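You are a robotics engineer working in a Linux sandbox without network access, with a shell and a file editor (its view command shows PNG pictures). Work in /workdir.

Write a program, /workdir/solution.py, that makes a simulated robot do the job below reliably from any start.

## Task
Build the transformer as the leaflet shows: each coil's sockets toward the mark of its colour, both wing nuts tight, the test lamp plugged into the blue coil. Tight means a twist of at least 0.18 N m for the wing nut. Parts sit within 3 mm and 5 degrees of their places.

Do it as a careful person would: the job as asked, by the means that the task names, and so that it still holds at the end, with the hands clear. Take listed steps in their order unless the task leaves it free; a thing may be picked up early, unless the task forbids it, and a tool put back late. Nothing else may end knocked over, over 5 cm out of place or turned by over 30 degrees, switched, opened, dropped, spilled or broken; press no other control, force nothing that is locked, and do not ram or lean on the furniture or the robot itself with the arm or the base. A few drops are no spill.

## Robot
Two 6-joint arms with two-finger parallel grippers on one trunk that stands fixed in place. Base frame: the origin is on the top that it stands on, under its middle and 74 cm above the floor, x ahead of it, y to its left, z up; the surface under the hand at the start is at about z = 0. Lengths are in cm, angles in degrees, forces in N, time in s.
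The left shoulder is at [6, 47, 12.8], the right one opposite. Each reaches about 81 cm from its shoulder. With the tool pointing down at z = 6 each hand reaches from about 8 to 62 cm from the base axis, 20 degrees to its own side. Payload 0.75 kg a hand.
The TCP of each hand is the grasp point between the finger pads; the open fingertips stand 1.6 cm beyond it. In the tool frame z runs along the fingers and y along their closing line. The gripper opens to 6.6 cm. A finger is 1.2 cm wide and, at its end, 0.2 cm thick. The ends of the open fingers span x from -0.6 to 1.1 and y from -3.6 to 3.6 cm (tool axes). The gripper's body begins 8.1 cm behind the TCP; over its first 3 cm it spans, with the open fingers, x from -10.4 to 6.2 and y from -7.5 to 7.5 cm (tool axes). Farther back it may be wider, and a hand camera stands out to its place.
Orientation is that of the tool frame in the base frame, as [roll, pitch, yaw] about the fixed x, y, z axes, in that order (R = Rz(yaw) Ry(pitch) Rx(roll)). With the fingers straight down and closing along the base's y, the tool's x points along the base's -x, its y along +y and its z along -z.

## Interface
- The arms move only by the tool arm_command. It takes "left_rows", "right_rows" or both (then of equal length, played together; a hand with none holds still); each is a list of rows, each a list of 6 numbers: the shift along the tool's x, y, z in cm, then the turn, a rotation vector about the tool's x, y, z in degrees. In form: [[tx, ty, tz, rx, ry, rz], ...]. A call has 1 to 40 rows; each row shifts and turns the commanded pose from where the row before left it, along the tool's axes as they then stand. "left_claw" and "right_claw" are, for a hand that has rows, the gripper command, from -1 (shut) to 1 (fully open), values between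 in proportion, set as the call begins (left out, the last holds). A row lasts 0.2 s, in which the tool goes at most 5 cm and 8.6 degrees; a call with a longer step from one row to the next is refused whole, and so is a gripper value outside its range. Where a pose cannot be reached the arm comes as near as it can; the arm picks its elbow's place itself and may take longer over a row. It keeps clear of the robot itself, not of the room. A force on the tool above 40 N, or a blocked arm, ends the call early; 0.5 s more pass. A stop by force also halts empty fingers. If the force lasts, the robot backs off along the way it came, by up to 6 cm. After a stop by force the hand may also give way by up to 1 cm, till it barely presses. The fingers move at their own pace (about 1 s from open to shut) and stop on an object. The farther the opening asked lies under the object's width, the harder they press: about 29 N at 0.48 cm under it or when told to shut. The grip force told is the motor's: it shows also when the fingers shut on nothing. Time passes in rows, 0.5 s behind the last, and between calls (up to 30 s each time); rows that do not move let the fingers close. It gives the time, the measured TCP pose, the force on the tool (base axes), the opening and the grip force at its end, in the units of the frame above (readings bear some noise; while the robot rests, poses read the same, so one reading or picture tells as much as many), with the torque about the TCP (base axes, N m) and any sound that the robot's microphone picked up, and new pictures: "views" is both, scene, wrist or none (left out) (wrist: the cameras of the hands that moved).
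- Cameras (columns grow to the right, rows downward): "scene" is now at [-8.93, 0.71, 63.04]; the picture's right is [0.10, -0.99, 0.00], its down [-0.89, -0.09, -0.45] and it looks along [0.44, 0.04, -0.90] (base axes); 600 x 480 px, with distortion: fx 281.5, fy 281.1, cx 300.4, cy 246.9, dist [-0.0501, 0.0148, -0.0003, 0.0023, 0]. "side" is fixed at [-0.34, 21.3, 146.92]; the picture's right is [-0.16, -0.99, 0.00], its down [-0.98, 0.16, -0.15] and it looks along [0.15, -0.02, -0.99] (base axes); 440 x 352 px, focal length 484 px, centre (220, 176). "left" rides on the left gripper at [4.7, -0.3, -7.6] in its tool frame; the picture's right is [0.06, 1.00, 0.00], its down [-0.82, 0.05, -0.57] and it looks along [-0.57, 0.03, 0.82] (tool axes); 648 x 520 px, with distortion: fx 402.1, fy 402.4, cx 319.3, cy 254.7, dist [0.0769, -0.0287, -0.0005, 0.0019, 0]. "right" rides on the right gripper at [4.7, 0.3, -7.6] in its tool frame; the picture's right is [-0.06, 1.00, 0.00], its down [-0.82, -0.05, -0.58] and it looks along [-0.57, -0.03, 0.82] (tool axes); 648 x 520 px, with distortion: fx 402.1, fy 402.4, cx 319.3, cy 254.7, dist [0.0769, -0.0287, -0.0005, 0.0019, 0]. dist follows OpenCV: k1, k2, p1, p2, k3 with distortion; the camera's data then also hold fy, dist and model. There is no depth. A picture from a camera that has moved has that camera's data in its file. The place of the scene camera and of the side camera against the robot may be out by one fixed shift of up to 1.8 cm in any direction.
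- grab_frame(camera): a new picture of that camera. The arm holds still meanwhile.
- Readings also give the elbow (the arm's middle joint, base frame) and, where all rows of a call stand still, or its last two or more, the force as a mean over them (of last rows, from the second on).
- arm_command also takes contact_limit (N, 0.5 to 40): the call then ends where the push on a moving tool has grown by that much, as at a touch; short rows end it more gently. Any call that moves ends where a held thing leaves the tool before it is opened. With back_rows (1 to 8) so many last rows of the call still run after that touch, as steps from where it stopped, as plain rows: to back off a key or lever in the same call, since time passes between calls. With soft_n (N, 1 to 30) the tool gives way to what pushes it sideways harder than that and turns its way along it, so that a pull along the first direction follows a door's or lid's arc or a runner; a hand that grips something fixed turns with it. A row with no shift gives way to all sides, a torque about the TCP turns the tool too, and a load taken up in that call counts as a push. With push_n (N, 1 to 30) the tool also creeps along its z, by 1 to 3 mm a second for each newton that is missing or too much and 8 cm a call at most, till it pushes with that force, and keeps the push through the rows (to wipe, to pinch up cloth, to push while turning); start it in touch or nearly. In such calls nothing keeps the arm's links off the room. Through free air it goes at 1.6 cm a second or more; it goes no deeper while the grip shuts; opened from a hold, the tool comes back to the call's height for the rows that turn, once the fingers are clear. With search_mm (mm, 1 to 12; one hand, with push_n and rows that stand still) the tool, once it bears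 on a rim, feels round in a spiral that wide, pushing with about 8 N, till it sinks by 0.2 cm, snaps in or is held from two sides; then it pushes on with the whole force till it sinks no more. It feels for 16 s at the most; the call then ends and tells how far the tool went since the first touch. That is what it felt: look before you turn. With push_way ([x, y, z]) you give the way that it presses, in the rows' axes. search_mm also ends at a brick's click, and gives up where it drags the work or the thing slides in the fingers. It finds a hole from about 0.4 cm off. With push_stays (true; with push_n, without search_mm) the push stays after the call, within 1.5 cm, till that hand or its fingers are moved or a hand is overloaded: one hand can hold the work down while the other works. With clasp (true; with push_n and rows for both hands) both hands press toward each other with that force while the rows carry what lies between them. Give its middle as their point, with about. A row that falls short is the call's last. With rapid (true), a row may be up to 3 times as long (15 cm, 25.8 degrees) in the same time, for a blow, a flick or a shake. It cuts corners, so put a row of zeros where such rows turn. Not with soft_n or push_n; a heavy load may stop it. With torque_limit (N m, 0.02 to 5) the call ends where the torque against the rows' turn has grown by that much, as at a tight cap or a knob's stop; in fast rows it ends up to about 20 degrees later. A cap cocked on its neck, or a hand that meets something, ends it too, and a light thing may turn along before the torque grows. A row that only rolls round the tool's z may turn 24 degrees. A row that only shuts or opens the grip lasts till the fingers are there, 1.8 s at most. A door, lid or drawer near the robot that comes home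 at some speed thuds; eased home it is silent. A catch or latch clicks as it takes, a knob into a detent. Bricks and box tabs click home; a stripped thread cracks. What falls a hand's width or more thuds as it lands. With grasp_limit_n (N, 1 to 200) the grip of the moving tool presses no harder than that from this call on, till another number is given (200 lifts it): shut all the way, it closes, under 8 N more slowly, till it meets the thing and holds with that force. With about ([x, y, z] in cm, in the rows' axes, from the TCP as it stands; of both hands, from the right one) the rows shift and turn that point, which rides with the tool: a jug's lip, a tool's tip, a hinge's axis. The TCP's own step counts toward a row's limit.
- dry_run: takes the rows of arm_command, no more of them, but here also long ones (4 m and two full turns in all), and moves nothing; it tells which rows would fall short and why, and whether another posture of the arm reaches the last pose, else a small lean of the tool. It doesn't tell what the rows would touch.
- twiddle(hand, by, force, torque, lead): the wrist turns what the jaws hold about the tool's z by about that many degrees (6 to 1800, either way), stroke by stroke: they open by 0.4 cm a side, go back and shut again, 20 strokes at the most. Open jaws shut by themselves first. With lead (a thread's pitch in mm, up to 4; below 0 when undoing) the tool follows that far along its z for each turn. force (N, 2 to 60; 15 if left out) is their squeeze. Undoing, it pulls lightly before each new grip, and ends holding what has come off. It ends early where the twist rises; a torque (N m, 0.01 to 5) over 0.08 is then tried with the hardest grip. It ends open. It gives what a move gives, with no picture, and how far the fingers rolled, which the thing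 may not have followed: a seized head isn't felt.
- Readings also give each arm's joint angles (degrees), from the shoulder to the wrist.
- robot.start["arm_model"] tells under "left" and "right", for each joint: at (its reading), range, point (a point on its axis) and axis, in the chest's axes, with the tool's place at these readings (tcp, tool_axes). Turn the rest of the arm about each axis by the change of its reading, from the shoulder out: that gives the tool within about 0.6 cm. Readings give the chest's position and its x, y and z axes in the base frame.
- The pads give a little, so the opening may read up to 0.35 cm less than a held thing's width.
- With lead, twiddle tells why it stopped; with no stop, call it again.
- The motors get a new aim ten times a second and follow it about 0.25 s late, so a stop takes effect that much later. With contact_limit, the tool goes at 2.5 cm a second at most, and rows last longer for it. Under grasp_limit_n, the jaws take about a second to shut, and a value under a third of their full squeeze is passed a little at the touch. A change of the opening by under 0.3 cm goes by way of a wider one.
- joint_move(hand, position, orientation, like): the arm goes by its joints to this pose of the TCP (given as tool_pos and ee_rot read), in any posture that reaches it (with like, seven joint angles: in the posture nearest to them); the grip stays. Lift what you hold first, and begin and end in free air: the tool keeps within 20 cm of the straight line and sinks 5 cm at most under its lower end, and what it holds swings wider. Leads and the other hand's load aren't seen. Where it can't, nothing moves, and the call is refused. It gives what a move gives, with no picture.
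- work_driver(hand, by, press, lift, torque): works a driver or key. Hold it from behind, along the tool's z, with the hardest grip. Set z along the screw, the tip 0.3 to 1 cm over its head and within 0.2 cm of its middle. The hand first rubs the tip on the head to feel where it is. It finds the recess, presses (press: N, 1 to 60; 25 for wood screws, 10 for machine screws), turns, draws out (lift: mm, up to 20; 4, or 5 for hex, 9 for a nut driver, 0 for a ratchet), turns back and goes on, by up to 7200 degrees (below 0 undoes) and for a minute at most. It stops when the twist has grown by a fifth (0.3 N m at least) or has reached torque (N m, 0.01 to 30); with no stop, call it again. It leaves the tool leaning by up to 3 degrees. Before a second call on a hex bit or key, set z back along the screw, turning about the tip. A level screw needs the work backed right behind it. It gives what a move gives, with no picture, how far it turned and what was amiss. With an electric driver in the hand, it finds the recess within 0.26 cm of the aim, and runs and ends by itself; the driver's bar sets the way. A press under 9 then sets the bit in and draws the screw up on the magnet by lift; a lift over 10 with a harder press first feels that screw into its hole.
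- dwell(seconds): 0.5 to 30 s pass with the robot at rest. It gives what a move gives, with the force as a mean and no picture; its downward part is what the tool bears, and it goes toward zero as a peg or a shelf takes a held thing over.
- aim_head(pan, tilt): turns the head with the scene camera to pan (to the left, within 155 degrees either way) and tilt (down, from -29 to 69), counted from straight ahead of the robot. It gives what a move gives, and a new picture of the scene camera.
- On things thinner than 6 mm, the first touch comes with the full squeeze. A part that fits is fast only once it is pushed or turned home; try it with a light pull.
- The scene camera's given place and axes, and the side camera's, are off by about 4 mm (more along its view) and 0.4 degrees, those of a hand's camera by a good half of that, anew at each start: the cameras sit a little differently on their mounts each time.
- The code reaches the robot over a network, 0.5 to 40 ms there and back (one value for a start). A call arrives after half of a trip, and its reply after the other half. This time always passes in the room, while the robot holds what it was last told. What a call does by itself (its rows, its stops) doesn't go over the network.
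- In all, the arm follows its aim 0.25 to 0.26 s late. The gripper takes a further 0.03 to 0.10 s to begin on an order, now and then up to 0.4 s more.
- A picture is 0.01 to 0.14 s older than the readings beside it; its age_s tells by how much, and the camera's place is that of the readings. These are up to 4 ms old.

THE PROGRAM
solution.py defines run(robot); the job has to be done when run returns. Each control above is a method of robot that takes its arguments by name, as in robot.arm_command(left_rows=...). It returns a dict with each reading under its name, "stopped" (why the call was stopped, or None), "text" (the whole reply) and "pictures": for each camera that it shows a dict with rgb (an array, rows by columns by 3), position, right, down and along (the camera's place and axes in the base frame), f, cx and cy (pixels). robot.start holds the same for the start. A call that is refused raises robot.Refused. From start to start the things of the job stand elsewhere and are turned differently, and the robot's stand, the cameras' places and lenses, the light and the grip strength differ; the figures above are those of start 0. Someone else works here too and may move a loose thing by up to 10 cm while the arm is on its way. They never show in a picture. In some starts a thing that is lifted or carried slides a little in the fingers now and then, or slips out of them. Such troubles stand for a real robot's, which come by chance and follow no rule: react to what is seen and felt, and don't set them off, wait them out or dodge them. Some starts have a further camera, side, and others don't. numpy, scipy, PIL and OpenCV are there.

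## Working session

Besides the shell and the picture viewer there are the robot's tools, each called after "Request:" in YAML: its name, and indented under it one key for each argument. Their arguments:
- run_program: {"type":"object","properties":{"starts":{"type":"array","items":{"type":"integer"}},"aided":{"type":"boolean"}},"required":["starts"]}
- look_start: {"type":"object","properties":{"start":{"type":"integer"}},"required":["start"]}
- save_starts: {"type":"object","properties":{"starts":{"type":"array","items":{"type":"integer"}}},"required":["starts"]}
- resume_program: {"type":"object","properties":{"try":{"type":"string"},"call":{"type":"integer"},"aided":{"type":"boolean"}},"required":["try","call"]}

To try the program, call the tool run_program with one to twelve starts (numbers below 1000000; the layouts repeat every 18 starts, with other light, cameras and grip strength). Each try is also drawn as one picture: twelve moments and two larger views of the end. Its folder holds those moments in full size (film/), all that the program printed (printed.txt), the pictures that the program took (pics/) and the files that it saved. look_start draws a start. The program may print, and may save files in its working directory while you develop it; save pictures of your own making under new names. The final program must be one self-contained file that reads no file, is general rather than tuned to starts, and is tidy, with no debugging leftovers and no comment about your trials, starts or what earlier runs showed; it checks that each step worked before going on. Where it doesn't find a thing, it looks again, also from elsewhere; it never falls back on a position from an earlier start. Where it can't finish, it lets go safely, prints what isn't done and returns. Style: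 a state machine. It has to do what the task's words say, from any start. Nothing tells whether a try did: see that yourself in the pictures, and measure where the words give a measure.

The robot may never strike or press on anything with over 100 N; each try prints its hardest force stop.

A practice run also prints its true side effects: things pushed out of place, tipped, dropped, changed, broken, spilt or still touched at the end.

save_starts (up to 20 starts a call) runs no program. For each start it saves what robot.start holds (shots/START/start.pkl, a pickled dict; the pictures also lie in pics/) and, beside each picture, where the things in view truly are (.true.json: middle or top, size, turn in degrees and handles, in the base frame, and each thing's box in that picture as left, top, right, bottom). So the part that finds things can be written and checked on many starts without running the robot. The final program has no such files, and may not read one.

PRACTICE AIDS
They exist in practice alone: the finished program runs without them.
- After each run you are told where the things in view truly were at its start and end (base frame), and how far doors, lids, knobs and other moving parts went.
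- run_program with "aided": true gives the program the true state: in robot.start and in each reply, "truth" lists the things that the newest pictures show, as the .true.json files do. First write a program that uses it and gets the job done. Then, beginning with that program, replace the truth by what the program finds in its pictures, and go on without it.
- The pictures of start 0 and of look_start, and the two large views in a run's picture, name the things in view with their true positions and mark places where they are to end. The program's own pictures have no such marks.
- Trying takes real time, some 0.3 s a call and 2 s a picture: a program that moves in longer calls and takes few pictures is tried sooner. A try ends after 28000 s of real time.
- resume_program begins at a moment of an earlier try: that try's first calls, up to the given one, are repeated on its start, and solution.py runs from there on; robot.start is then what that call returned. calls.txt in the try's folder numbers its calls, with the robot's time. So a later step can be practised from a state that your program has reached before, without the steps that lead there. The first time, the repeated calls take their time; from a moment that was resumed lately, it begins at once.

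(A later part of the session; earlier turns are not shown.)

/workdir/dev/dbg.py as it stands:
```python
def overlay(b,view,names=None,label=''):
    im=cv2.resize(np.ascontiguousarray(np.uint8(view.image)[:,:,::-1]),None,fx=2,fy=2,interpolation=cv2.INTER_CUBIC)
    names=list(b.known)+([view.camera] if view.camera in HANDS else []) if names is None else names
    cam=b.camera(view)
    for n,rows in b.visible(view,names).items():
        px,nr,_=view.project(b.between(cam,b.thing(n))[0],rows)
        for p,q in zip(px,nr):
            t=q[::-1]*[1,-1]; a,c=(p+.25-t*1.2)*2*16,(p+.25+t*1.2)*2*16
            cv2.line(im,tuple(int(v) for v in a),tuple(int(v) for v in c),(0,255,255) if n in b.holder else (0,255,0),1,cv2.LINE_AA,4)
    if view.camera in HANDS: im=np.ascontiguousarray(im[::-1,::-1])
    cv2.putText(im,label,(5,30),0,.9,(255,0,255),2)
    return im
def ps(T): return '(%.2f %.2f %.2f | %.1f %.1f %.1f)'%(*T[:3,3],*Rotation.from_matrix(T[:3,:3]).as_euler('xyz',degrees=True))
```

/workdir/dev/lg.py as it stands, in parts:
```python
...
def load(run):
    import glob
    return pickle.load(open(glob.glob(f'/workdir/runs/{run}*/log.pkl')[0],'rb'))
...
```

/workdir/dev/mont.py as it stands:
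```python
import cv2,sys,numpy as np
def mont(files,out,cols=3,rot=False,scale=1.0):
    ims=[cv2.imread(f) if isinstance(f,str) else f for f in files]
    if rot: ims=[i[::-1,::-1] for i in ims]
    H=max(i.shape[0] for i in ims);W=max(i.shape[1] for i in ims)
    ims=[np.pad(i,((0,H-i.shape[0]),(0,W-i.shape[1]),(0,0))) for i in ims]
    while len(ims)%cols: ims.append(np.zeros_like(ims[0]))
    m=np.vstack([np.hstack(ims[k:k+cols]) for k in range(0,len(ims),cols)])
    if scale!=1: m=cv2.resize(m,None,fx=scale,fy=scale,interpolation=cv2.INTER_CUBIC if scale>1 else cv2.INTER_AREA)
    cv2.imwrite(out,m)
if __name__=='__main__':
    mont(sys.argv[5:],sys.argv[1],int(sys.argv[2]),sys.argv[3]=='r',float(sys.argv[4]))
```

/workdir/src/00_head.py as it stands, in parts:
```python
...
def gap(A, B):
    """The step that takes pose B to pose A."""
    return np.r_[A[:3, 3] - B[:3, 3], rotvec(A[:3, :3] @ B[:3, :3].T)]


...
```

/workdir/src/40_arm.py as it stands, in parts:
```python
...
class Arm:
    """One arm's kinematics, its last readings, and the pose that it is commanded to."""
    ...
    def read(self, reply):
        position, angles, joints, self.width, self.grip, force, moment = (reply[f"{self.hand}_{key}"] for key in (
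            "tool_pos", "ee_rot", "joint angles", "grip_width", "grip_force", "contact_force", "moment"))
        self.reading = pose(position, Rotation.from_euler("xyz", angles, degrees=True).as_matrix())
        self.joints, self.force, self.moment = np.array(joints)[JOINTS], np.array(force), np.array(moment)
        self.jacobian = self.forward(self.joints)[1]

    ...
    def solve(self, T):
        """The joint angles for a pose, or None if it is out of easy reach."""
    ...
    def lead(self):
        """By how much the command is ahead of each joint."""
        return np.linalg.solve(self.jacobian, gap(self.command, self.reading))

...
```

```bash
cd /workdir; cat > dev/ld.py <<'E'
import sys,time,pickle,glob; sys.path.insert(0,'/workdir/dev')
from mont import mont
exec(''.join(open(f).read() for f in sorted(glob.glob('/workdir/src/*.py'))+['/workdir/dev/dbg.py']))
np.set_printoptions(suppress=True,linewidth=220,precision=2)
def log(run): return pickle.load(open(glob.glob(f'/workdir/runs/{run}*/log.pkl')[0],'rb'))
def start(n): return pickle.load(open(f'/workdir/shots/{n}/start.pkl','rb'))
E
cat > /tmp/a.py <<'E'
exec(open('/workdir/dev/ld.py').read())
a=Arm('left',start(2)); D=[]
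for n,k,args,r,cmd in log('007'):
    if k!='arm_command' or 'left_rows' not in args: continue
    old=a.reading; a.read(r); a.command=cmd['left']
    J=a.jacobian; tau=np.degrees(J[:3]).T@a.force/100+J[3:].T@a.moment
    mv=np.linalg.solve(J,gap(a.reading,old)); print(n,'mv',mv,'lead',a.lead(),'tau',tau); D.append(np.r_[n,a.lead(),tau])
D=np.array(D)
for sel in (D[:,0]<12,(D[:,0]>19)&(D[:,0]<54)):
  for j in range(6):
    x,y=D[sel,1+j],D[sel,7+j]; p=np.polyfit(x,y,1); print(j,p,np.std(y-np.polyval(p,x))/abs(p[0]))
print([k for k in r]); print(r['text'])
E
python /tmp/a.py
```

```text
2 mv [  7.26 -13.34  25.62   0.44 -12.92 -72.17] lead [ 0.17 -0.45 -0.17  0.01  0.13 -0.13] tau [-0.14  0.08 -2.24 -0.12 -1.55  0.  ]
4 mv [-22.     1.9    6.78   1.52 -10.75  59.54] lead [ 0.04 -0.07  0.29 -0.12 -0.12  0.61] tau [ 0.17 -0.57 -1.68  0.06 -0.72 -0.02]
6 mv [-0.07  2.08  4.71  0.21 -7.17  0.56] lead [ 0.17  0.85 -0.07 -0.33  0.05  0.62] tau [ 0.27 -0.85 -0.78  0.08  0.02 -0.03]
8 mv [ 0.01  3.    2.12  0.13 -5.12 -0.07] lead [ 0.2   0.62  0.43 -0.44 -0.25  0.61] tau [-0.26 -0.71 -0.61 -0.19  0.05 -0.04]
9 mv [-0.15  0.94  0.07  0.05  0.55 -0.17] lead [ 0.15  0.56 -0.22 -0.42  0.21  0.68] tau [ 0.15  0.37  1.84 -0.07  0.91 -0.04]
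11 mv [ 0.1   0.17 -0.14 -0.11  0.31  0.16] lead [ 0.05  0.39 -0.09 -0.31 -0.1   0.52] tau [-0.1   0.14  1.61  0.06  0.74 -0.01]
13 mv [ 0.   -0.95 -1.3   0.07  3.74  0.2 ] lead [ 0.17 -1.21 -1.06 -0.15  0.55  0.32] tau [ 0.12  3.82  1.79 -0.23 -0.67 -0.  ]
15 mv [ -0.13  -2.36 -15.49   0.08  19.28   0.17] lead [ 0.31 -0.89 -1.66 -0.06  0.88  0.47] tau [ 0.05  3.67  2.52 -0.2  -0.34  0.02]
16 mv [ 20.16  43.45 -75.67  -0.8   29.97  20.95] lead [-0.22 -0.01 -0.83  0.31  0.04 -0.09] tau [ 0.46  3.73  4.69 -0.    2.37 -0.03]
18 mv [ -0.     1.73   7.91   0.14 -10.48   0.23] lead [ 0.07 -0.12 -0.05  0.4  -0.13 -0.08] tau [-0.02  1.85  0.78 -0.19 -0.07 -0.02]
20 mv [ 0.08  0.41  5.09 -0.05 -5.   -0.06] lead [ 0.07 -1.31  0.31  0.01 -0.35 -0.09] tau [-0.32  1.29 -1.56 -0.16 -1.75  0.02]
21 mv [ 0.36  0.01 -0.11 -0.68  0.17 -0.03] lead [-0.21 -2.2   0.05  0.05 -0.22 -0.1 ] tau [ 0.15  3.96  1.61  0.1  -0.63  0.04]
22 mv [-0.07 -0.36  0.1  -0.53 -0.06  0.72] lead [-0.02 -2.16 -0.    0.06 -0.18  0.18] tau [ 0.18  3.18 -0.42  0.05 -1.78 -0.01]
23 mv [ 0.03 -0.19  0.01  0.3  -0.55 -0.51] lead [-0.14 -2.13  0.13  0.6  -0.13 -0.17] tau [-0.12  2.81 -1.52 -0.14 -2.44  0.04]
24 mv [ 0.03 -0.07  0.01 -0.15  0.43  0.06] lead [-0.13 -2.17  0.14  0.43  0.2   0.02] tau [ 0.1   3.01 -1.1   0.06 -2.4   0.02]
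25 mv [ 0.   -0.06  0.03 -0.    0.04  0.  ] lead [-0.1  -2.19  0.11  0.49 -0.1  -0.36] tau [-0.3   3.21 -0.98 -0.11 -2.44  0.02]
26 mv [-0.02 -0.06  0.26  0.08 -0.37 -0.44] lead [-0.08 -1.57 -0.1   0.42 -0.1  -0.07] tau [-0.23  2.59 -0.97 -0.21 -1.87 -0.  ]
27 mv [-0.02 -0.12  0.04 -0.01  0.06  0.49] lead [-0.08 -2.15 -0.2   0.49  0.    0.17] tau [ 0.28  3.01 -0.75  0.01 -1.92 -0.  ]
29 mv [-0.01  0.03 -0.06  0.04 -0.04 -0.52] lead [-0.1  -1.65 -0.07  0.46 -0.35 -0.01] tau [-0.24  2.62 -0.18 -0.21 -1.22  0.03]
30 mv [-0.01 -0.08  0.11  0.04 -0.13  0.18] lead [-0.09 -1.55 -0.25  0.45  0.12  0.57] tau [ 0.07  2.98 -0.18 -0.13 -1.41 -0.04]
31 mv [ 0.   -0.01 -0.02 -0.    0.02  0.2 ] lead [-0.1  -1.61 -0.34  0.49  0.17  0.45] tau [ 0.41  3.62  0.62  0.   -1.15  0.  ]
32 mv [ 0.03 -0.01 -0.04 -0.    0.05  0.03] lead [-0.13 -1.62 -0.31  0.49  0.14  0.18] tau [-0.23  3.13  0.25 -0.18 -1.24 -0.02]
33 mv [-0.   -0.03  0.01 -0.    0.02 -0.  ] lead [-0.1  -1.6  -0.36  0.49  0.17  0.21] tau [-0.34  3.13  0.66 -0.31 -0.88 -0.06]
34 mv [-0.01 -0.08  0.09  0.04 -0.11 -0.02] lead [-0.09 -1.55 -0.45  0.45  0.3   0.23] tau [ 0.05  4.1   1.31 -0.14 -0.84  0.02]
35 mv [-0.03 -0.03  0.01  0.    0.02 -0.03] lead [-0.07 -1.59 -0.37  0.49  0.37  0.24] tau [ 0.4   3.48  0.29  0.02 -1.38  0.  ]
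36 mv [-0.   -0.02  0.02  0.    0.   -0.  ] lead [-0.1  -1.6  -0.37  0.49  0.38  0.21] tau [ 0.1   2.84 -0.21 -0.08 -1.47 -0.02]
38 mv [ 0.05 -0.02  0.05  0.33 -0.34  0.19] lead [-0.15 -0.52 -0.4   0.57  0.24  0.02] tau [ 0.09  2.13  0.18 -0.06 -0.67  0.03]
39 mv [-0.1   0.42 -0.1  -0.27  0.65 -0.06] lead [-0.01 -0.3  -0.25  0.14 -0.2   0.05] tau [0.5  3.22 3.84 0.16 1.64 0.05]
40 mv [-0.1   0.44  0.01  0.34 -0.73 -0.37] lead [-0.01  0.06 -0.16  0.54 -0.3  -0.15] tau [-0.24  1.22  0.89 -0.25  0.38 -0.04]
41 mv [ 0.02  0.1   1.51 -0.05 -1.74  0.06] lead [-0.12 -0.83  0.34  0.38 -0.42 -0.4 ] tau [ 0.45  1.72 -0.21  0.17 -0.82  0.02]
42 mv [-0.    0.01  0.01  0.   -0.01 -0.1 ] lead [-0.1  -0.78 -0.07  0.33 -0.07  0.05] tau [-0.11  2.12  0.27 -0.11 -0.67  0.01]
43 mv [ 0.01 -0.01  0.02 -0.   -0.02  0.21] lead [-0.11 -0.76 -0.08  0.33 -0.07  0.27] tau [-0.08  2.32  0.03 -0.04 -0.92 -0.02]
44 mv [ 0.04 -0.02  0.06 -0.1  -0.07  0.05] lead [-0.14 -0.75 -0.12  0.43 -0.01  0.02] tau [-0.28  2.13 -0.16 -0.13 -1.01 -0.03]
45 mv [-0.  0.  0.  0.  0. -0.] lead [-0.1  -0.77 -0.06  0.33 -0.08 -0.28] tau [-0.13  2.4   0.19 -0.07 -0.82  0.  ]
46 mv [-0.    0.01  0.01  0.   -0.01 -0.1 ] lead [-0.1  -0.78 -0.07  0.33 -0.07  0.12] tau [-0.11  2.6   0.44 -0.09 -0.73  0.01]
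47 mv [ 0.01 -0.03  0.05  0.   -0.02  0.  ] lead [-0.11 -0.75 -0.11  0.33 -0.06  0.19] tau [ 0.11  2.53  0.55  0.03 -0.59 -0.01]
48 mv [ 0.    0.    0.01  0.   -0.02 -0.  ] lead [-0.1  -0.78 -0.07  0.33 -0.07  0.19] tau [ 0.02  2.38  0.28 -0.03 -0.76  0.02]
50 mv [-0.09  0.13  0.04  0.07 -0.36  0.09] lead [-0.01 -0.04 -0.1   0.26 -0.17  0.11] tau [ 0.14  2.18  1.55 -0.05  0.47 -0.01]
51 mv [ 0.05  0.58  0.01 -0.03  0.05 -0.25] lead [-0.16 -0.19 -0.08  0.36 -0.03 -0.3 ] tau [0.23 2.7  3.21 0.07 1.27 0.07]
52 mv [-0.05  0.2  -0.11  0.04 -0.19 -0.06] lead [-0.05 -0.12  0.05  0.29 -0.26  0.13] tau [0.51 1.73 1.99 0.11 0.89 0.03]
53 mv [-0.04  0.12  0.03  0.06 -0.02  0.04] lead [-0.06  0.15  0.12  0.28  0.04 -0.33] tau [ 0.55  0.96  1.74  0.25  0.74 -0.  ]
54 mv [-0.03 -0.23  0.69 -0.03 -0.9  -0.05] lead [-0.07 -0.43  0.98  0.78 -0.75  0.1 ] tau [-0.4  -3.38 -3.39 -0.14 -0.87 -0.03]
56 mv [-0.09 -0.04  0.58  0.6  -0.64 -0.05] lead [ 0.02 -0.38  0.39  0.18 -0.12  0.14] tau [ 0.41 -0.53 -1.56  0.13 -0.88 -0.03]
58 mv [ -0.     1.06 -17.87   0.04  17.57   0.43] lead [-0.08 -1.15 -0.09  0.34 -0.1   0.02] tau [-0.35  1.62  1.05 -0.2  -0.03  0.04]
59 mv [-0.01 -0.03 -0.08  0.13  0.05 -0.  ] lead [-0.07 -1.12 -0.01  0.21 -0.15  0.02] tau [ 0.    1.15  0.64 -0.08 -0.14 -0.01]
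0 [-0.71  0.11] 0.2615987258027389
1 [-0.34 -0.15] 1.305945409853247
2 [-2.26 -0.25] 0.6349734276756722
3 [ 0.08 -0.01] 1.2862150081966959
4 [-0.08 -0.1 ] 10.4047340506428
5 [-0.04 -0.  ] 0.198828056328805
0 [0.22 0.07] 1.1966359697830589
1 [-0.69  1.82] 0.7852938049480032
2 [-1.65  0.21] 0.7097734107738253
3 [-0.38  0.09] 0.3072730594781216
4 [-1.11 -0.89] 0.8956013221425473
5 [-0.05  0.01] 0.478148351647617
['stopped', 'text', 'taken', 'truth']
taken
```

```bash
cd /workdir; cat > /tmp/a.py <<'E'
exec(open('/workdir/dev/ld.py').read())
a=Arm('left',start(2)); D=[]
for n,k,args,r,cmd in log('007'):
    if k!='arm_command' or 'left_rows' not in args: continue
    old=a.reading; oc=a.command; a.read(r); a.command=cmd['left']
    J=a.jacobian
    mv=np.linalg.solve(J,gap(a.reading,old)); 
    if n>17: print(n,'dc',np.linalg.solve(J,gap(a.command,oc)),'mv',mv,'q',a.joints,len(args['left_rows']),np.array(args['left_rows'][0]), r['time_s'])
E
python /tmp/a.py; cat dev/e5.py; grep -v "^$" runs/006_start5/printed.txt | head -70 | cut -c1-200
```

```text
18 dc [  0.28   1.81   8.36   0.23 -10.5    0.3 ] mv [ -0.     1.73   7.91   0.14 -10.48   0.23] q [65.2 30.1 64.1  2.7 85.4 68.5] 5 [-0.04 -0.1   1.49  0.09  0.01 -0.13] 22.7
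20 dc [ 0.08 -0.76  5.42 -0.44 -5.22 -0.03] mv [ 0.08  0.41  5.09 -0.05 -5.   -0.06] q [65.3 30.2 69.7  2.7 80.2 68.4] 5 [ 0.    0.15  0.53  0.09 -0.16 -0.01] 24.6
21 dc [ 0.08 -0.87 -0.38 -0.64  0.3  -0.01] mv [ 0.36  0.01 -0.11 -0.68  0.17 -0.03] q [65.6 30.2 69.7  2.1 80.3 68.3] 3 [-0.07 -0.03 -0.47  0.33 -0.46  0.14] 25.7
22 dc [ 0.1  -0.35  0.09 -0.49 -0.04  0.99] mv [-0.07 -0.36  0.1  -0.53 -0.06  0.72] q [65.6 29.8 69.7  1.5 80.3 69.1] 2 [-0.07  0.03 -0.26  0.1  -0.59 -0.78] 26.6
23 dc [-0.08 -0.18  0.16  0.82 -0.49 -0.87] mv [ 0.03 -0.19  0.01  0.3  -0.55 -0.51] q [65.6 29.6 69.7  1.8 79.7 68.6] 2 [ 0.16 -0.18 -0.08  0.78  0.58  0.62] 27.6
24 dc [ 0.04 -0.1   0.03 -0.31  0.74  0.25] mv [ 0.03 -0.07  0.01 -0.15  0.43  0.06] q [65.6 29.6 69.8  1.7 80.1 68.6] 2 [ 0.03  0.27 -0.09 -0.74 -0.05 -0.15] 28.5
25 dc [ 0.03 -0.09  0.01  0.06 -0.27 -0.37] mv [ 0.   -0.06  0.03 -0.    0.04  0.  ] q [65.6 29.5 69.8  1.7 80.2 68.6] 2 [ 0.01 -0.1  -0.06  0.34 -0.06  0.4 ] 29.5
26 dc [ 0.    0.56  0.04 -0.   -0.37 -0.14] mv [-0.02 -0.06  0.26  0.08 -0.37 -0.44] q [65.6 29.5 70.   1.8 79.9 68.2] 2 [-0.04 -0.06  0.51 -0.21  0.08  0.13] 30.4
27 dc [-0.02 -0.71 -0.05  0.08  0.16  0.71] mv [-0.02 -0.12  0.04 -0.01  0.06  0.49] q [65.6 29.3 70.   1.8 80.  68.7] 3 [ 0.01 -0.01 -0.32  0.29 -0.08 -0.36] 31.6
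29 dc [-0.02  0.53  0.07 -0.01 -0.39 -0.67] mv [-0.01  0.03 -0.06  0.04 -0.04 -0.52] q [65.6 29.3 70.1  1.8 79.8 68.2] 2 [-0.06 -0.05  0.49 -0.19  0.09  0.64] 32.8
30 dc [-0.01  0.03 -0.07  0.05  0.34  0.74] mv [-0.01 -0.08  0.11  0.04 -0.13  0.18] q [65.6 29.3 70.1  1.8 79.8 68.4] 2 [ 0.04  0.08 -0.01 -0.27  0.13 -0.76] 33.7
31 dc [-0.01 -0.08 -0.11  0.04  0.07  0.08] mv [ 0.   -0.01 -0.02 -0.    0.02  0.2 ] q [65.6 29.2 70.1  1.8 79.8 68.6] 2 [-0.01 -0.03 -0.12  0.12 -0.01 -0.09] 34.6
32 dc [ 0.   -0.02 -0.01 -0.    0.02 -0.24] mv [ 0.03 -0.01 -0.04 -0.    0.05  0.03] q [65.6 29.2 70.1  1.8 79.8 68.6] 2 [ 0.    0.   -0.02  0.01  0.    0.24] 35.6
33 dc [ 0.03 -0.01 -0.04 -0.    0.05  0.03] mv [-0.   -0.03  0.01 -0.    0.02 -0.  ] q [65.6 29.2 70.1  1.8 79.8 68.6] 2 [ 0.02 -0.01 -0.03 -0.   -0.    0.  ] 36.5
34 dc [-0.   -0.03  0.01 -0.    0.02 -0.  ] mv [-0.01 -0.08  0.09  0.04 -0.11 -0.02] q [65.6 29.2 70.1  1.8 79.8 68.6] 2 [-0.    0.01 -0.02  0.    0.    0.  ] 37.5
35 dc [-0.01 -0.08  0.09  0.04  0.08 -0.02] mv [-0.03 -0.03  0.01  0.    0.02 -0.03] q [65.6 29.1 70.1  1.8 79.8 68.6] 2 [ 0.02  0.06 -0.02 -0.08  0.07 -0.  ] 38.4
36 dc [-0.03 -0.03  0.02  0.    0.02 -0.03] mv [-0.   -0.02  0.02  0.    0.   -0.  ] q [65.6 29.1 70.1  1.8 79.8 68.6] 2 [-0.02  0.02 -0.02  0.    0.    0.  ] 39.3
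38 dc [-0.01  1.06  0.02  0.42 -0.47 -0.02] mv [ 0.05 -0.02  0.05  0.33 -0.34  0.19] q [65.6 29.1 70.1  2.2 79.5 68.7] 3 [ 0.03 -0.06  0.47 -0.21  0.3  -0.06] 40.6
39 dc [ 0.05  0.66  0.04 -0.7   0.2  -0.03] mv [-0.1   0.42 -0.1  -0.27  0.65 -0.06] q [65.5 29.5 70.1  1.9 80.1 68.6] 3 [-0.08  0.1   0.29 -0.55 -0.16  0.09] 41.7
40 dc [-0.1   0.8   0.08  0.74 -0.82 -0.57] mv [-0.1   0.44  0.01  0.34 -0.73 -0.37] q [65.5 30.  70.1  2.2 79.3 68.4] 3 [ 0.03 -0.12  0.37  0.1   0.35  0.15] 42.9
41 dc [-0.1  -0.79  2.01 -0.2  -1.87 -0.16] mv [ 0.02  0.1   1.51 -0.05 -1.74  0.06] q [65.4 30.  71.7  2.2 77.6 68.3] 2 [-0.08  0.27  0.33  0.53 -0.44  0.07] 43.8
42 dc [ 0.02  0.06 -0.41 -0.05  0.34  0.34] mv [-0.    0.01  0.01  0.   -0.01 -0.1 ] q [65.4 30.  71.7  2.2 77.6 68.3] 2 [-0.02 -0.06 -0.15 -0.02 -0.05 -0.3 ] 44.8
43 dc [-0.    0.01  0.01  0.   -0.01  0.42] mv [ 0.01 -0.01  0.02 -0.   -0.02  0.21] q [65.5 30.  71.7  2.2 77.5 68.4] 2 [-0.    0.    0.01 -0.   -0.   -0.43] 45.7
44 dc [ 0.01 -0.01  0.02 -0.   -0.02 -0.19] mv [ 0.04 -0.02  0.06 -0.1  -0.07  0.05] q [65.5 30.  71.7  2.2 77.5 68.4] 2 [ 0.01  0.   -0.    0.01  0.    0.21] 46.6
45 dc [ 0.04 -0.02  0.06 -0.1  -0.07 -0.3 ] mv [-0.  0.  0.  0.  0. -0.] q [65.5 30.  71.8  2.2 77.5 68.4] 2 [-0.    0.    0.01  0.   -0.1   0.36] 47.6
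46 dc [-0.   0.  -0.   0.   0.   0.3] mv [-0.    0.01  0.01  0.   -0.01 -0.1 ] q [65.5 30.  71.8  2.2 77.5 68.4] 2 [-0.  -0.   0.  -0.  -0.  -0.3] 48.5
47 dc [-0.    0.01  0.01  0.   -0.01  0.07] mv [ 0.01 -0.03  0.05  0.   -0.02  0.  ] q [65.5 30.  71.8  2.2 77.5 68.4] 2 [-0.    0.    0.01 -0.    0.   -0.08] 49.5
48 dc [ 0.01 -0.03  0.05  0.   -0.02  0.  ] mv [ 0.    0.    0.01  0.   -0.02 -0.  ] q [65.5 30.  71.8  2.2 77.5 68.4] 2 [ 0.01  0.01 -0.    0.    0.    0.  ] 50.4
50 dc [-0.    0.87  0.    0.   -0.46 -0.  ] mv [-0.09  0.13  0.04  0.07 -0.36  0.09] q [65.4 30.1 71.9  2.2 77.  68.5] 3 [-0.03 -0.03  0.38 -0.19  0.07 -0.02] 51.8
51 dc [-0.09  0.43  0.03  0.07  0.18 -0.66] mv [ 0.05  0.58  0.01 -0.03  0.05 -0.25] q [65.4 30.7 71.8  2.2 77.2 68.2] 2 [-0.02  0.13  0.38 -0.57  0.3   0.54] 52.7
52 dc [ 0.05  0.28  0.02 -0.02 -0.41  0.37] mv [-0.05  0.2  -0.11  0.04 -0.19 -0.06] q [65.4 30.9 71.8  2.2 76.9 68.1] 2 [-0.02 -0.11  0.25  0.09 -0.07 -0.33] 53.7
53 dc [-0.05  0.39  0.11  0.04  0.27 -0.42] mv [-0.04  0.12  0.03  0.06 -0.02  0.04] q [65.4 31.  71.8  2.2 76.9 68.2] 2 [ 0.02  0.18  0.39 -0.7   0.32  0.34] 54.6
54 dc [-0.04 -0.81  1.55  0.46 -1.69  0.4 ] mv [-0.03 -0.23  0.69 -0.03 -0.9  -0.05] q [65.3 30.7 72.6  2.3 75.9 68.1] 2 [ 0.13  0.03  0.08  1.05  0.06 -0.57] 55.6
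56 dc [-0.  0.  0.  0.  0. -0.] mv [-0.09 -0.04  0.58  0.6  -0.64 -0.05] q [65.3 30.7 73.2  2.8 75.3 68.2] 3 [0. 0. 0. 0. 0. 0.] 57.2
58 dc [ -0.1    0.28 -18.34   0.21  17.58   0.26] mv [ -0.     1.06 -17.87   0.04  17.57   0.43] q [65.2 29.1 59.5  2.8 91.3 68.4] 8 [ 0.03 -0.13 -1.42  0.25 -0.01  0.05] 59.5
59 dc [-0.  0.  0.  0.  0. -0.] mv [-0.01 -0.03 -0.08  0.13  0.05 -0.  ] q [65.2 29.1 59.4  2.9 91.3 68.4] 3 [0. 0. 0. 0. 0. 0.] 61.1
def tool(rd,h): return pose(rd[h+'_tool_pos'],Rotation.from_euler('xyz',rd[h+'_ee_rot'],degrees=True).as_matrix())
def run(robot):
    b=B(robot); np.set_printoptions(suppress=True,linewidth=200)
    ch={h:Chain(robot.start['arm_model'][h]) for h in('left','right')}
    def send(h,Ts,wait=0):
        rows=[]
        for T in Ts:
            p0,R0=b.cmd[h]; rows+=b.rows(p0,R0,T[:3,3],T[:3,:3]); b.cmd[h]=(T[:3,3].copy(),T[:3,:3].copy())
        b.last=robot.arm_command(**{h+'_rows':rows+[[0]*6]*wait})
        J=ch[h].fk(b.last[h+'_joint angles'])[1]; e=gap(T,tool(b.last,h))
        return e,np.linalg.solve(J,e),J
    def show(t,r): print(t,r[0].round(2),r[1].round(2),b.last['left_contact_force'])
    h='left'; G=pose([26,3,17],DOWN); J=send(h,[G])[2]
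    back=J@np.array([-.8,-2,-1.5,1.2,2.5,1.2]); print(back)
    for i in range(6): show('same',send(h,[nudged(G,back)]*2+[nudged(G,back*.5),G]))
    for i in range(5): show('still',send(h,[G]))
    for i in range(6): show('slow',send(h,[nudged(G,back)]*2+[nudged(G,back*t) for t in (.6,.4,.25,.15,.08,.03,0)]))
    for i in range(6):
        G=shifted(G,[.05,0,0]); show('shift',send(h,[nudged(G,back)]*2+[nudged(G,back*.5),G]))
    A=J@np.array([.4,1.2,.7,.6,.6,.5])
    for i in range(6):
        G=shifted(G,[-.05,0,0]); show('degauss',send(h,[nudged(G,A*t) for t in (1.3,-1.2,1.1,-1,.9,-.8,.7,-.6,.5,-.4,.3,-.2,0)]))
    for i in range(10):
        G=nudged(G,J@np.array([.1,0,.2,.2,.2,.2])); show('creep',send(h,[G]))
[ 0.01713894  0.58454422  2.46632794 -1.41340079  0.68994033  2.00022605]
same [-0.15 -0.02 -0.63  0.5   0.2  -0.4 ] [ 0.18  0.33  0.68 -0.02 -0.46 -0.22] [0.2, -1.0, 3.1]
same [-0.08 -0.01 -0.54  0.6   0.5  -0.3 ] [ 0.    0.55  0.14  0.21  0.06 -0.29] [0.9, -1.6, 2.0]
same [-0.05 -0.06 -0.63  0.5   0.4  -0.3 ] [ 0.02  0.57  0.28  0.16 -0.23 -0.28] [0.6, -0.3, 3.0]
same [-0.14 -0.04 -0.54  0.6   0.2  -0.4 ] [ 0.2   0.46  0.29 -0.06 -0.12 -0.2 ] [0.5, -0.8, 3.0]
same [-0.12  0.   -0.62  0.5   0.3  -0.4 ] [ 0.1   0.35  0.62  0.07 -0.39 -0.3 ] [-0.3, -0.6, 3.0]
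same [-0.09  0.03 -0.44  0.5   0.3  -0.4 ] [ 0.05  0.32  0.32  0.07 -0.06 -0.35] [0.5, -0.6, 2.8]
still [-0.08  0.03 -0.38  0.4   0.3  -0.4 ] [ 0.03  0.25  0.31  0.11 -0.08 -0.37] [-1.7, 1.4, 1.6]
still [-0.08  0.02 -0.37  0.4   0.3  -0.4 ] [ 0.03  0.28  0.26  0.11 -0.05 -0.37] [-0.9, 2.1, 1.3]
still [-0.08  0.02 -0.35  0.4   0.3  -0.4 ] [ 0.03  0.28  0.22  0.11 -0.01 -0.37] [0.2, 1.5, 1.5]
still [-0.08  0.02 -0.34  0.4   0.3  -0.4 ] [ 0.03  0.28  0.2   0.11  0.01 -0.37] [-0.3, 1.7, 1.3]
still [-0.07  0.04 -0.33  0.4   0.3  -0.4 ] [ 0.01  0.24  0.23  0.11  0.01 -0.39] [-0.9, 1.8, 1.2]
slow [-0.15  0.05 -0.39  0.2   0.4  -0.5 ] [ 0.02  0.03  0.7   0.29 -0.38 -0.48] [1.1, -0.5, 2.8]
slow [-0.17  0.04 -0.57  0.4   0.3  -0.5 ] [ 0.12  0.14  0.86  0.11 -0.51 -0.38] [0.8, -0.1, 2.2]
slow [-0.24  0.02 -0.42  0.3   0.3  -0.5 ] [ 0.19  0.04  0.73  0.15 -0.38 -0.31] [1.7, -2.1, 3.0]
slow [-0.19  0.03 -0.49  0.4   0.3  -0.5 ] [ 0.14  0.14  0.7   0.11 -0.36 -0.35] [1.1, -0.7, 1.1]
slow [-0.18  0.08 -0.38  0.1   0.4  -0.5 ] [ 0.02 -0.14  0.95  0.33 -0.56 -0.48] [-1.0, 5.2, -0.9]
slow [-0.15  0.05 -0.49  0.3   0.4  -0.5 ] [ 0.04  0.1   0.78  0.24 -0.44 -0.46] [-0.9, 1.8, 0.8]
shift [-0.19  0.06 -0.74  0.5   0.3  -0.3 ] [ 0.15  0.14  1.19  0.07 -0.75 -0.15] [0.0, -0.2, 2.8]
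shift [-0.21  0.07 -0.74  0.6   0.4  -0.4 ] [ 0.14  0.2   1.08  0.12 -0.57 -0.25] [0.5, -1.3, 2.4]
shift [-0.23  0.07 -0.77  0.3   0.1  -0.4 ] [ 0.23 -0.16  1.72 -0.03 -1.25 -0.18] [0.4, -0.8, 2.8]
shift [-0.18  0.05 -0.72  0.4   0.2  -0.5 ] [ 0.16  0.06  1.28  0.02 -0.89 -0.34] [0.8, -1.6, 2.2]
shift [-0.19  0.12 -0.65  0.4   0.3  -0.3 ] [ 0.1  -0.07  1.34  0.11 -0.79 -0.2 ] [0.8, -1.1, 2.2]
shift [-0.2   0.08 -0.62  0.3   0.1  -0.3 ] [ 0.19 -0.13  1.4  -0.03 -0.95 -0.11] [0.6, 0.3, 2.5]
degauss [-0.18  0.21  0.14 -0.3   0.1  -0.1 ] [ 0.   -0.82  1.07  0.22 -0.48 -0.1 ] [1.1, -4.1, 0.5]
degauss [-0.25  0.19  0.39 -0.4  -0.   -0.2 ] [ 0.1  -0.96  0.82  0.17 -0.22 -0.1 ] [3.1, -5.9, 1.8]
degauss [-0.12  0.2   0.42 -0.6  -0.2  -0.2 ] [ 0.   -1.07  0.94  0.06 -0.5  -0.2 ] [2.4, -5.2, 0.7]
degauss [-0.15  0.14  0.33 -0.5  -0.1  -0.2 ] [ 0.04 -0.86  0.77  0.11 -0.4  -0.16] [1.2, -3.7, 0.5]
degauss [-0.07  0.07  0.52 -0.7  -0.3  -0.1 ] [ 0.03 -0.86  0.4   0.02 -0.3  -0.06] [2.3, -6.2, 0.2]
degauss [-0.15  0.15  0.5  -0.5  -0.2  -0.2 ] [ 0.08 -0.92  0.54  0.02 -0.16 -0.12] [2.1, -3.3, -0.7]
creep [-0.3   0.15  0.38 -0.42 -0.05 -0.1 ] [ 0.19 -0.96  0.82  0.13 -0.26  0.09] [2.4, -4.9, 0.8]
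creep [-0.39  0.16  0.33 -0.34  0.19  0.01] [ 0.22 -0.91  0.85  0.32 -0.17  0.22] [3.2, -6.9, 1.9]
creep [-0.38  0.19  0.31 -0.26  0.34  0.11] [ 0.15 -0.86  0.8   0.42 -0.03  0.25] [3.3, -6.9, 1.0]
creep [-0.38  0.18  0.27 -0.17  0.09  0.21] [ 0.25 -0.86  0.89  0.17 -0.16  0.46] [4.0, -7.0, 1.5]
creep [-0.39  0.11  0.42 -0.39  0.23 -0.17] [ 0.21 -0.85  0.57  0.37  0.01  0.03] [2.2, -4.9, 0.3]
creep [-0.25  0.09  0.29 -0.5  -0.03  0.04] [ 0.16 -0.82  0.77  0.19 -0.41  0.19] [-1.1, -1.0, 0.0]
creep [-0.41  0.07  0.26 -0.42  0.22  0.05] [ 0.26 -0.79  0.79  0.39 -0.3   0.29] [3.6, -7.3, 2.7]
creep [-0.31  0.15  0.19 -0.23 -0.03 -0.14] [ 0.24 -0.8   0.93  0.07 -0.36  0.09] [2.0, -3.3, 1.0]
creep [-0.37  0.21  0.16 -0.15  0.21 -0.03] [ 0.19 -0.83  1.03  0.26 -0.26  0.15] [2.8, -6.1, 1.3]
creep [-0.34  0.18  0.18 -0.06 -0.05 -0.02] [ 0.29 -0.77  0.9   0.   -0.21  0.27] [2.1, -5.8, 1.4]
```

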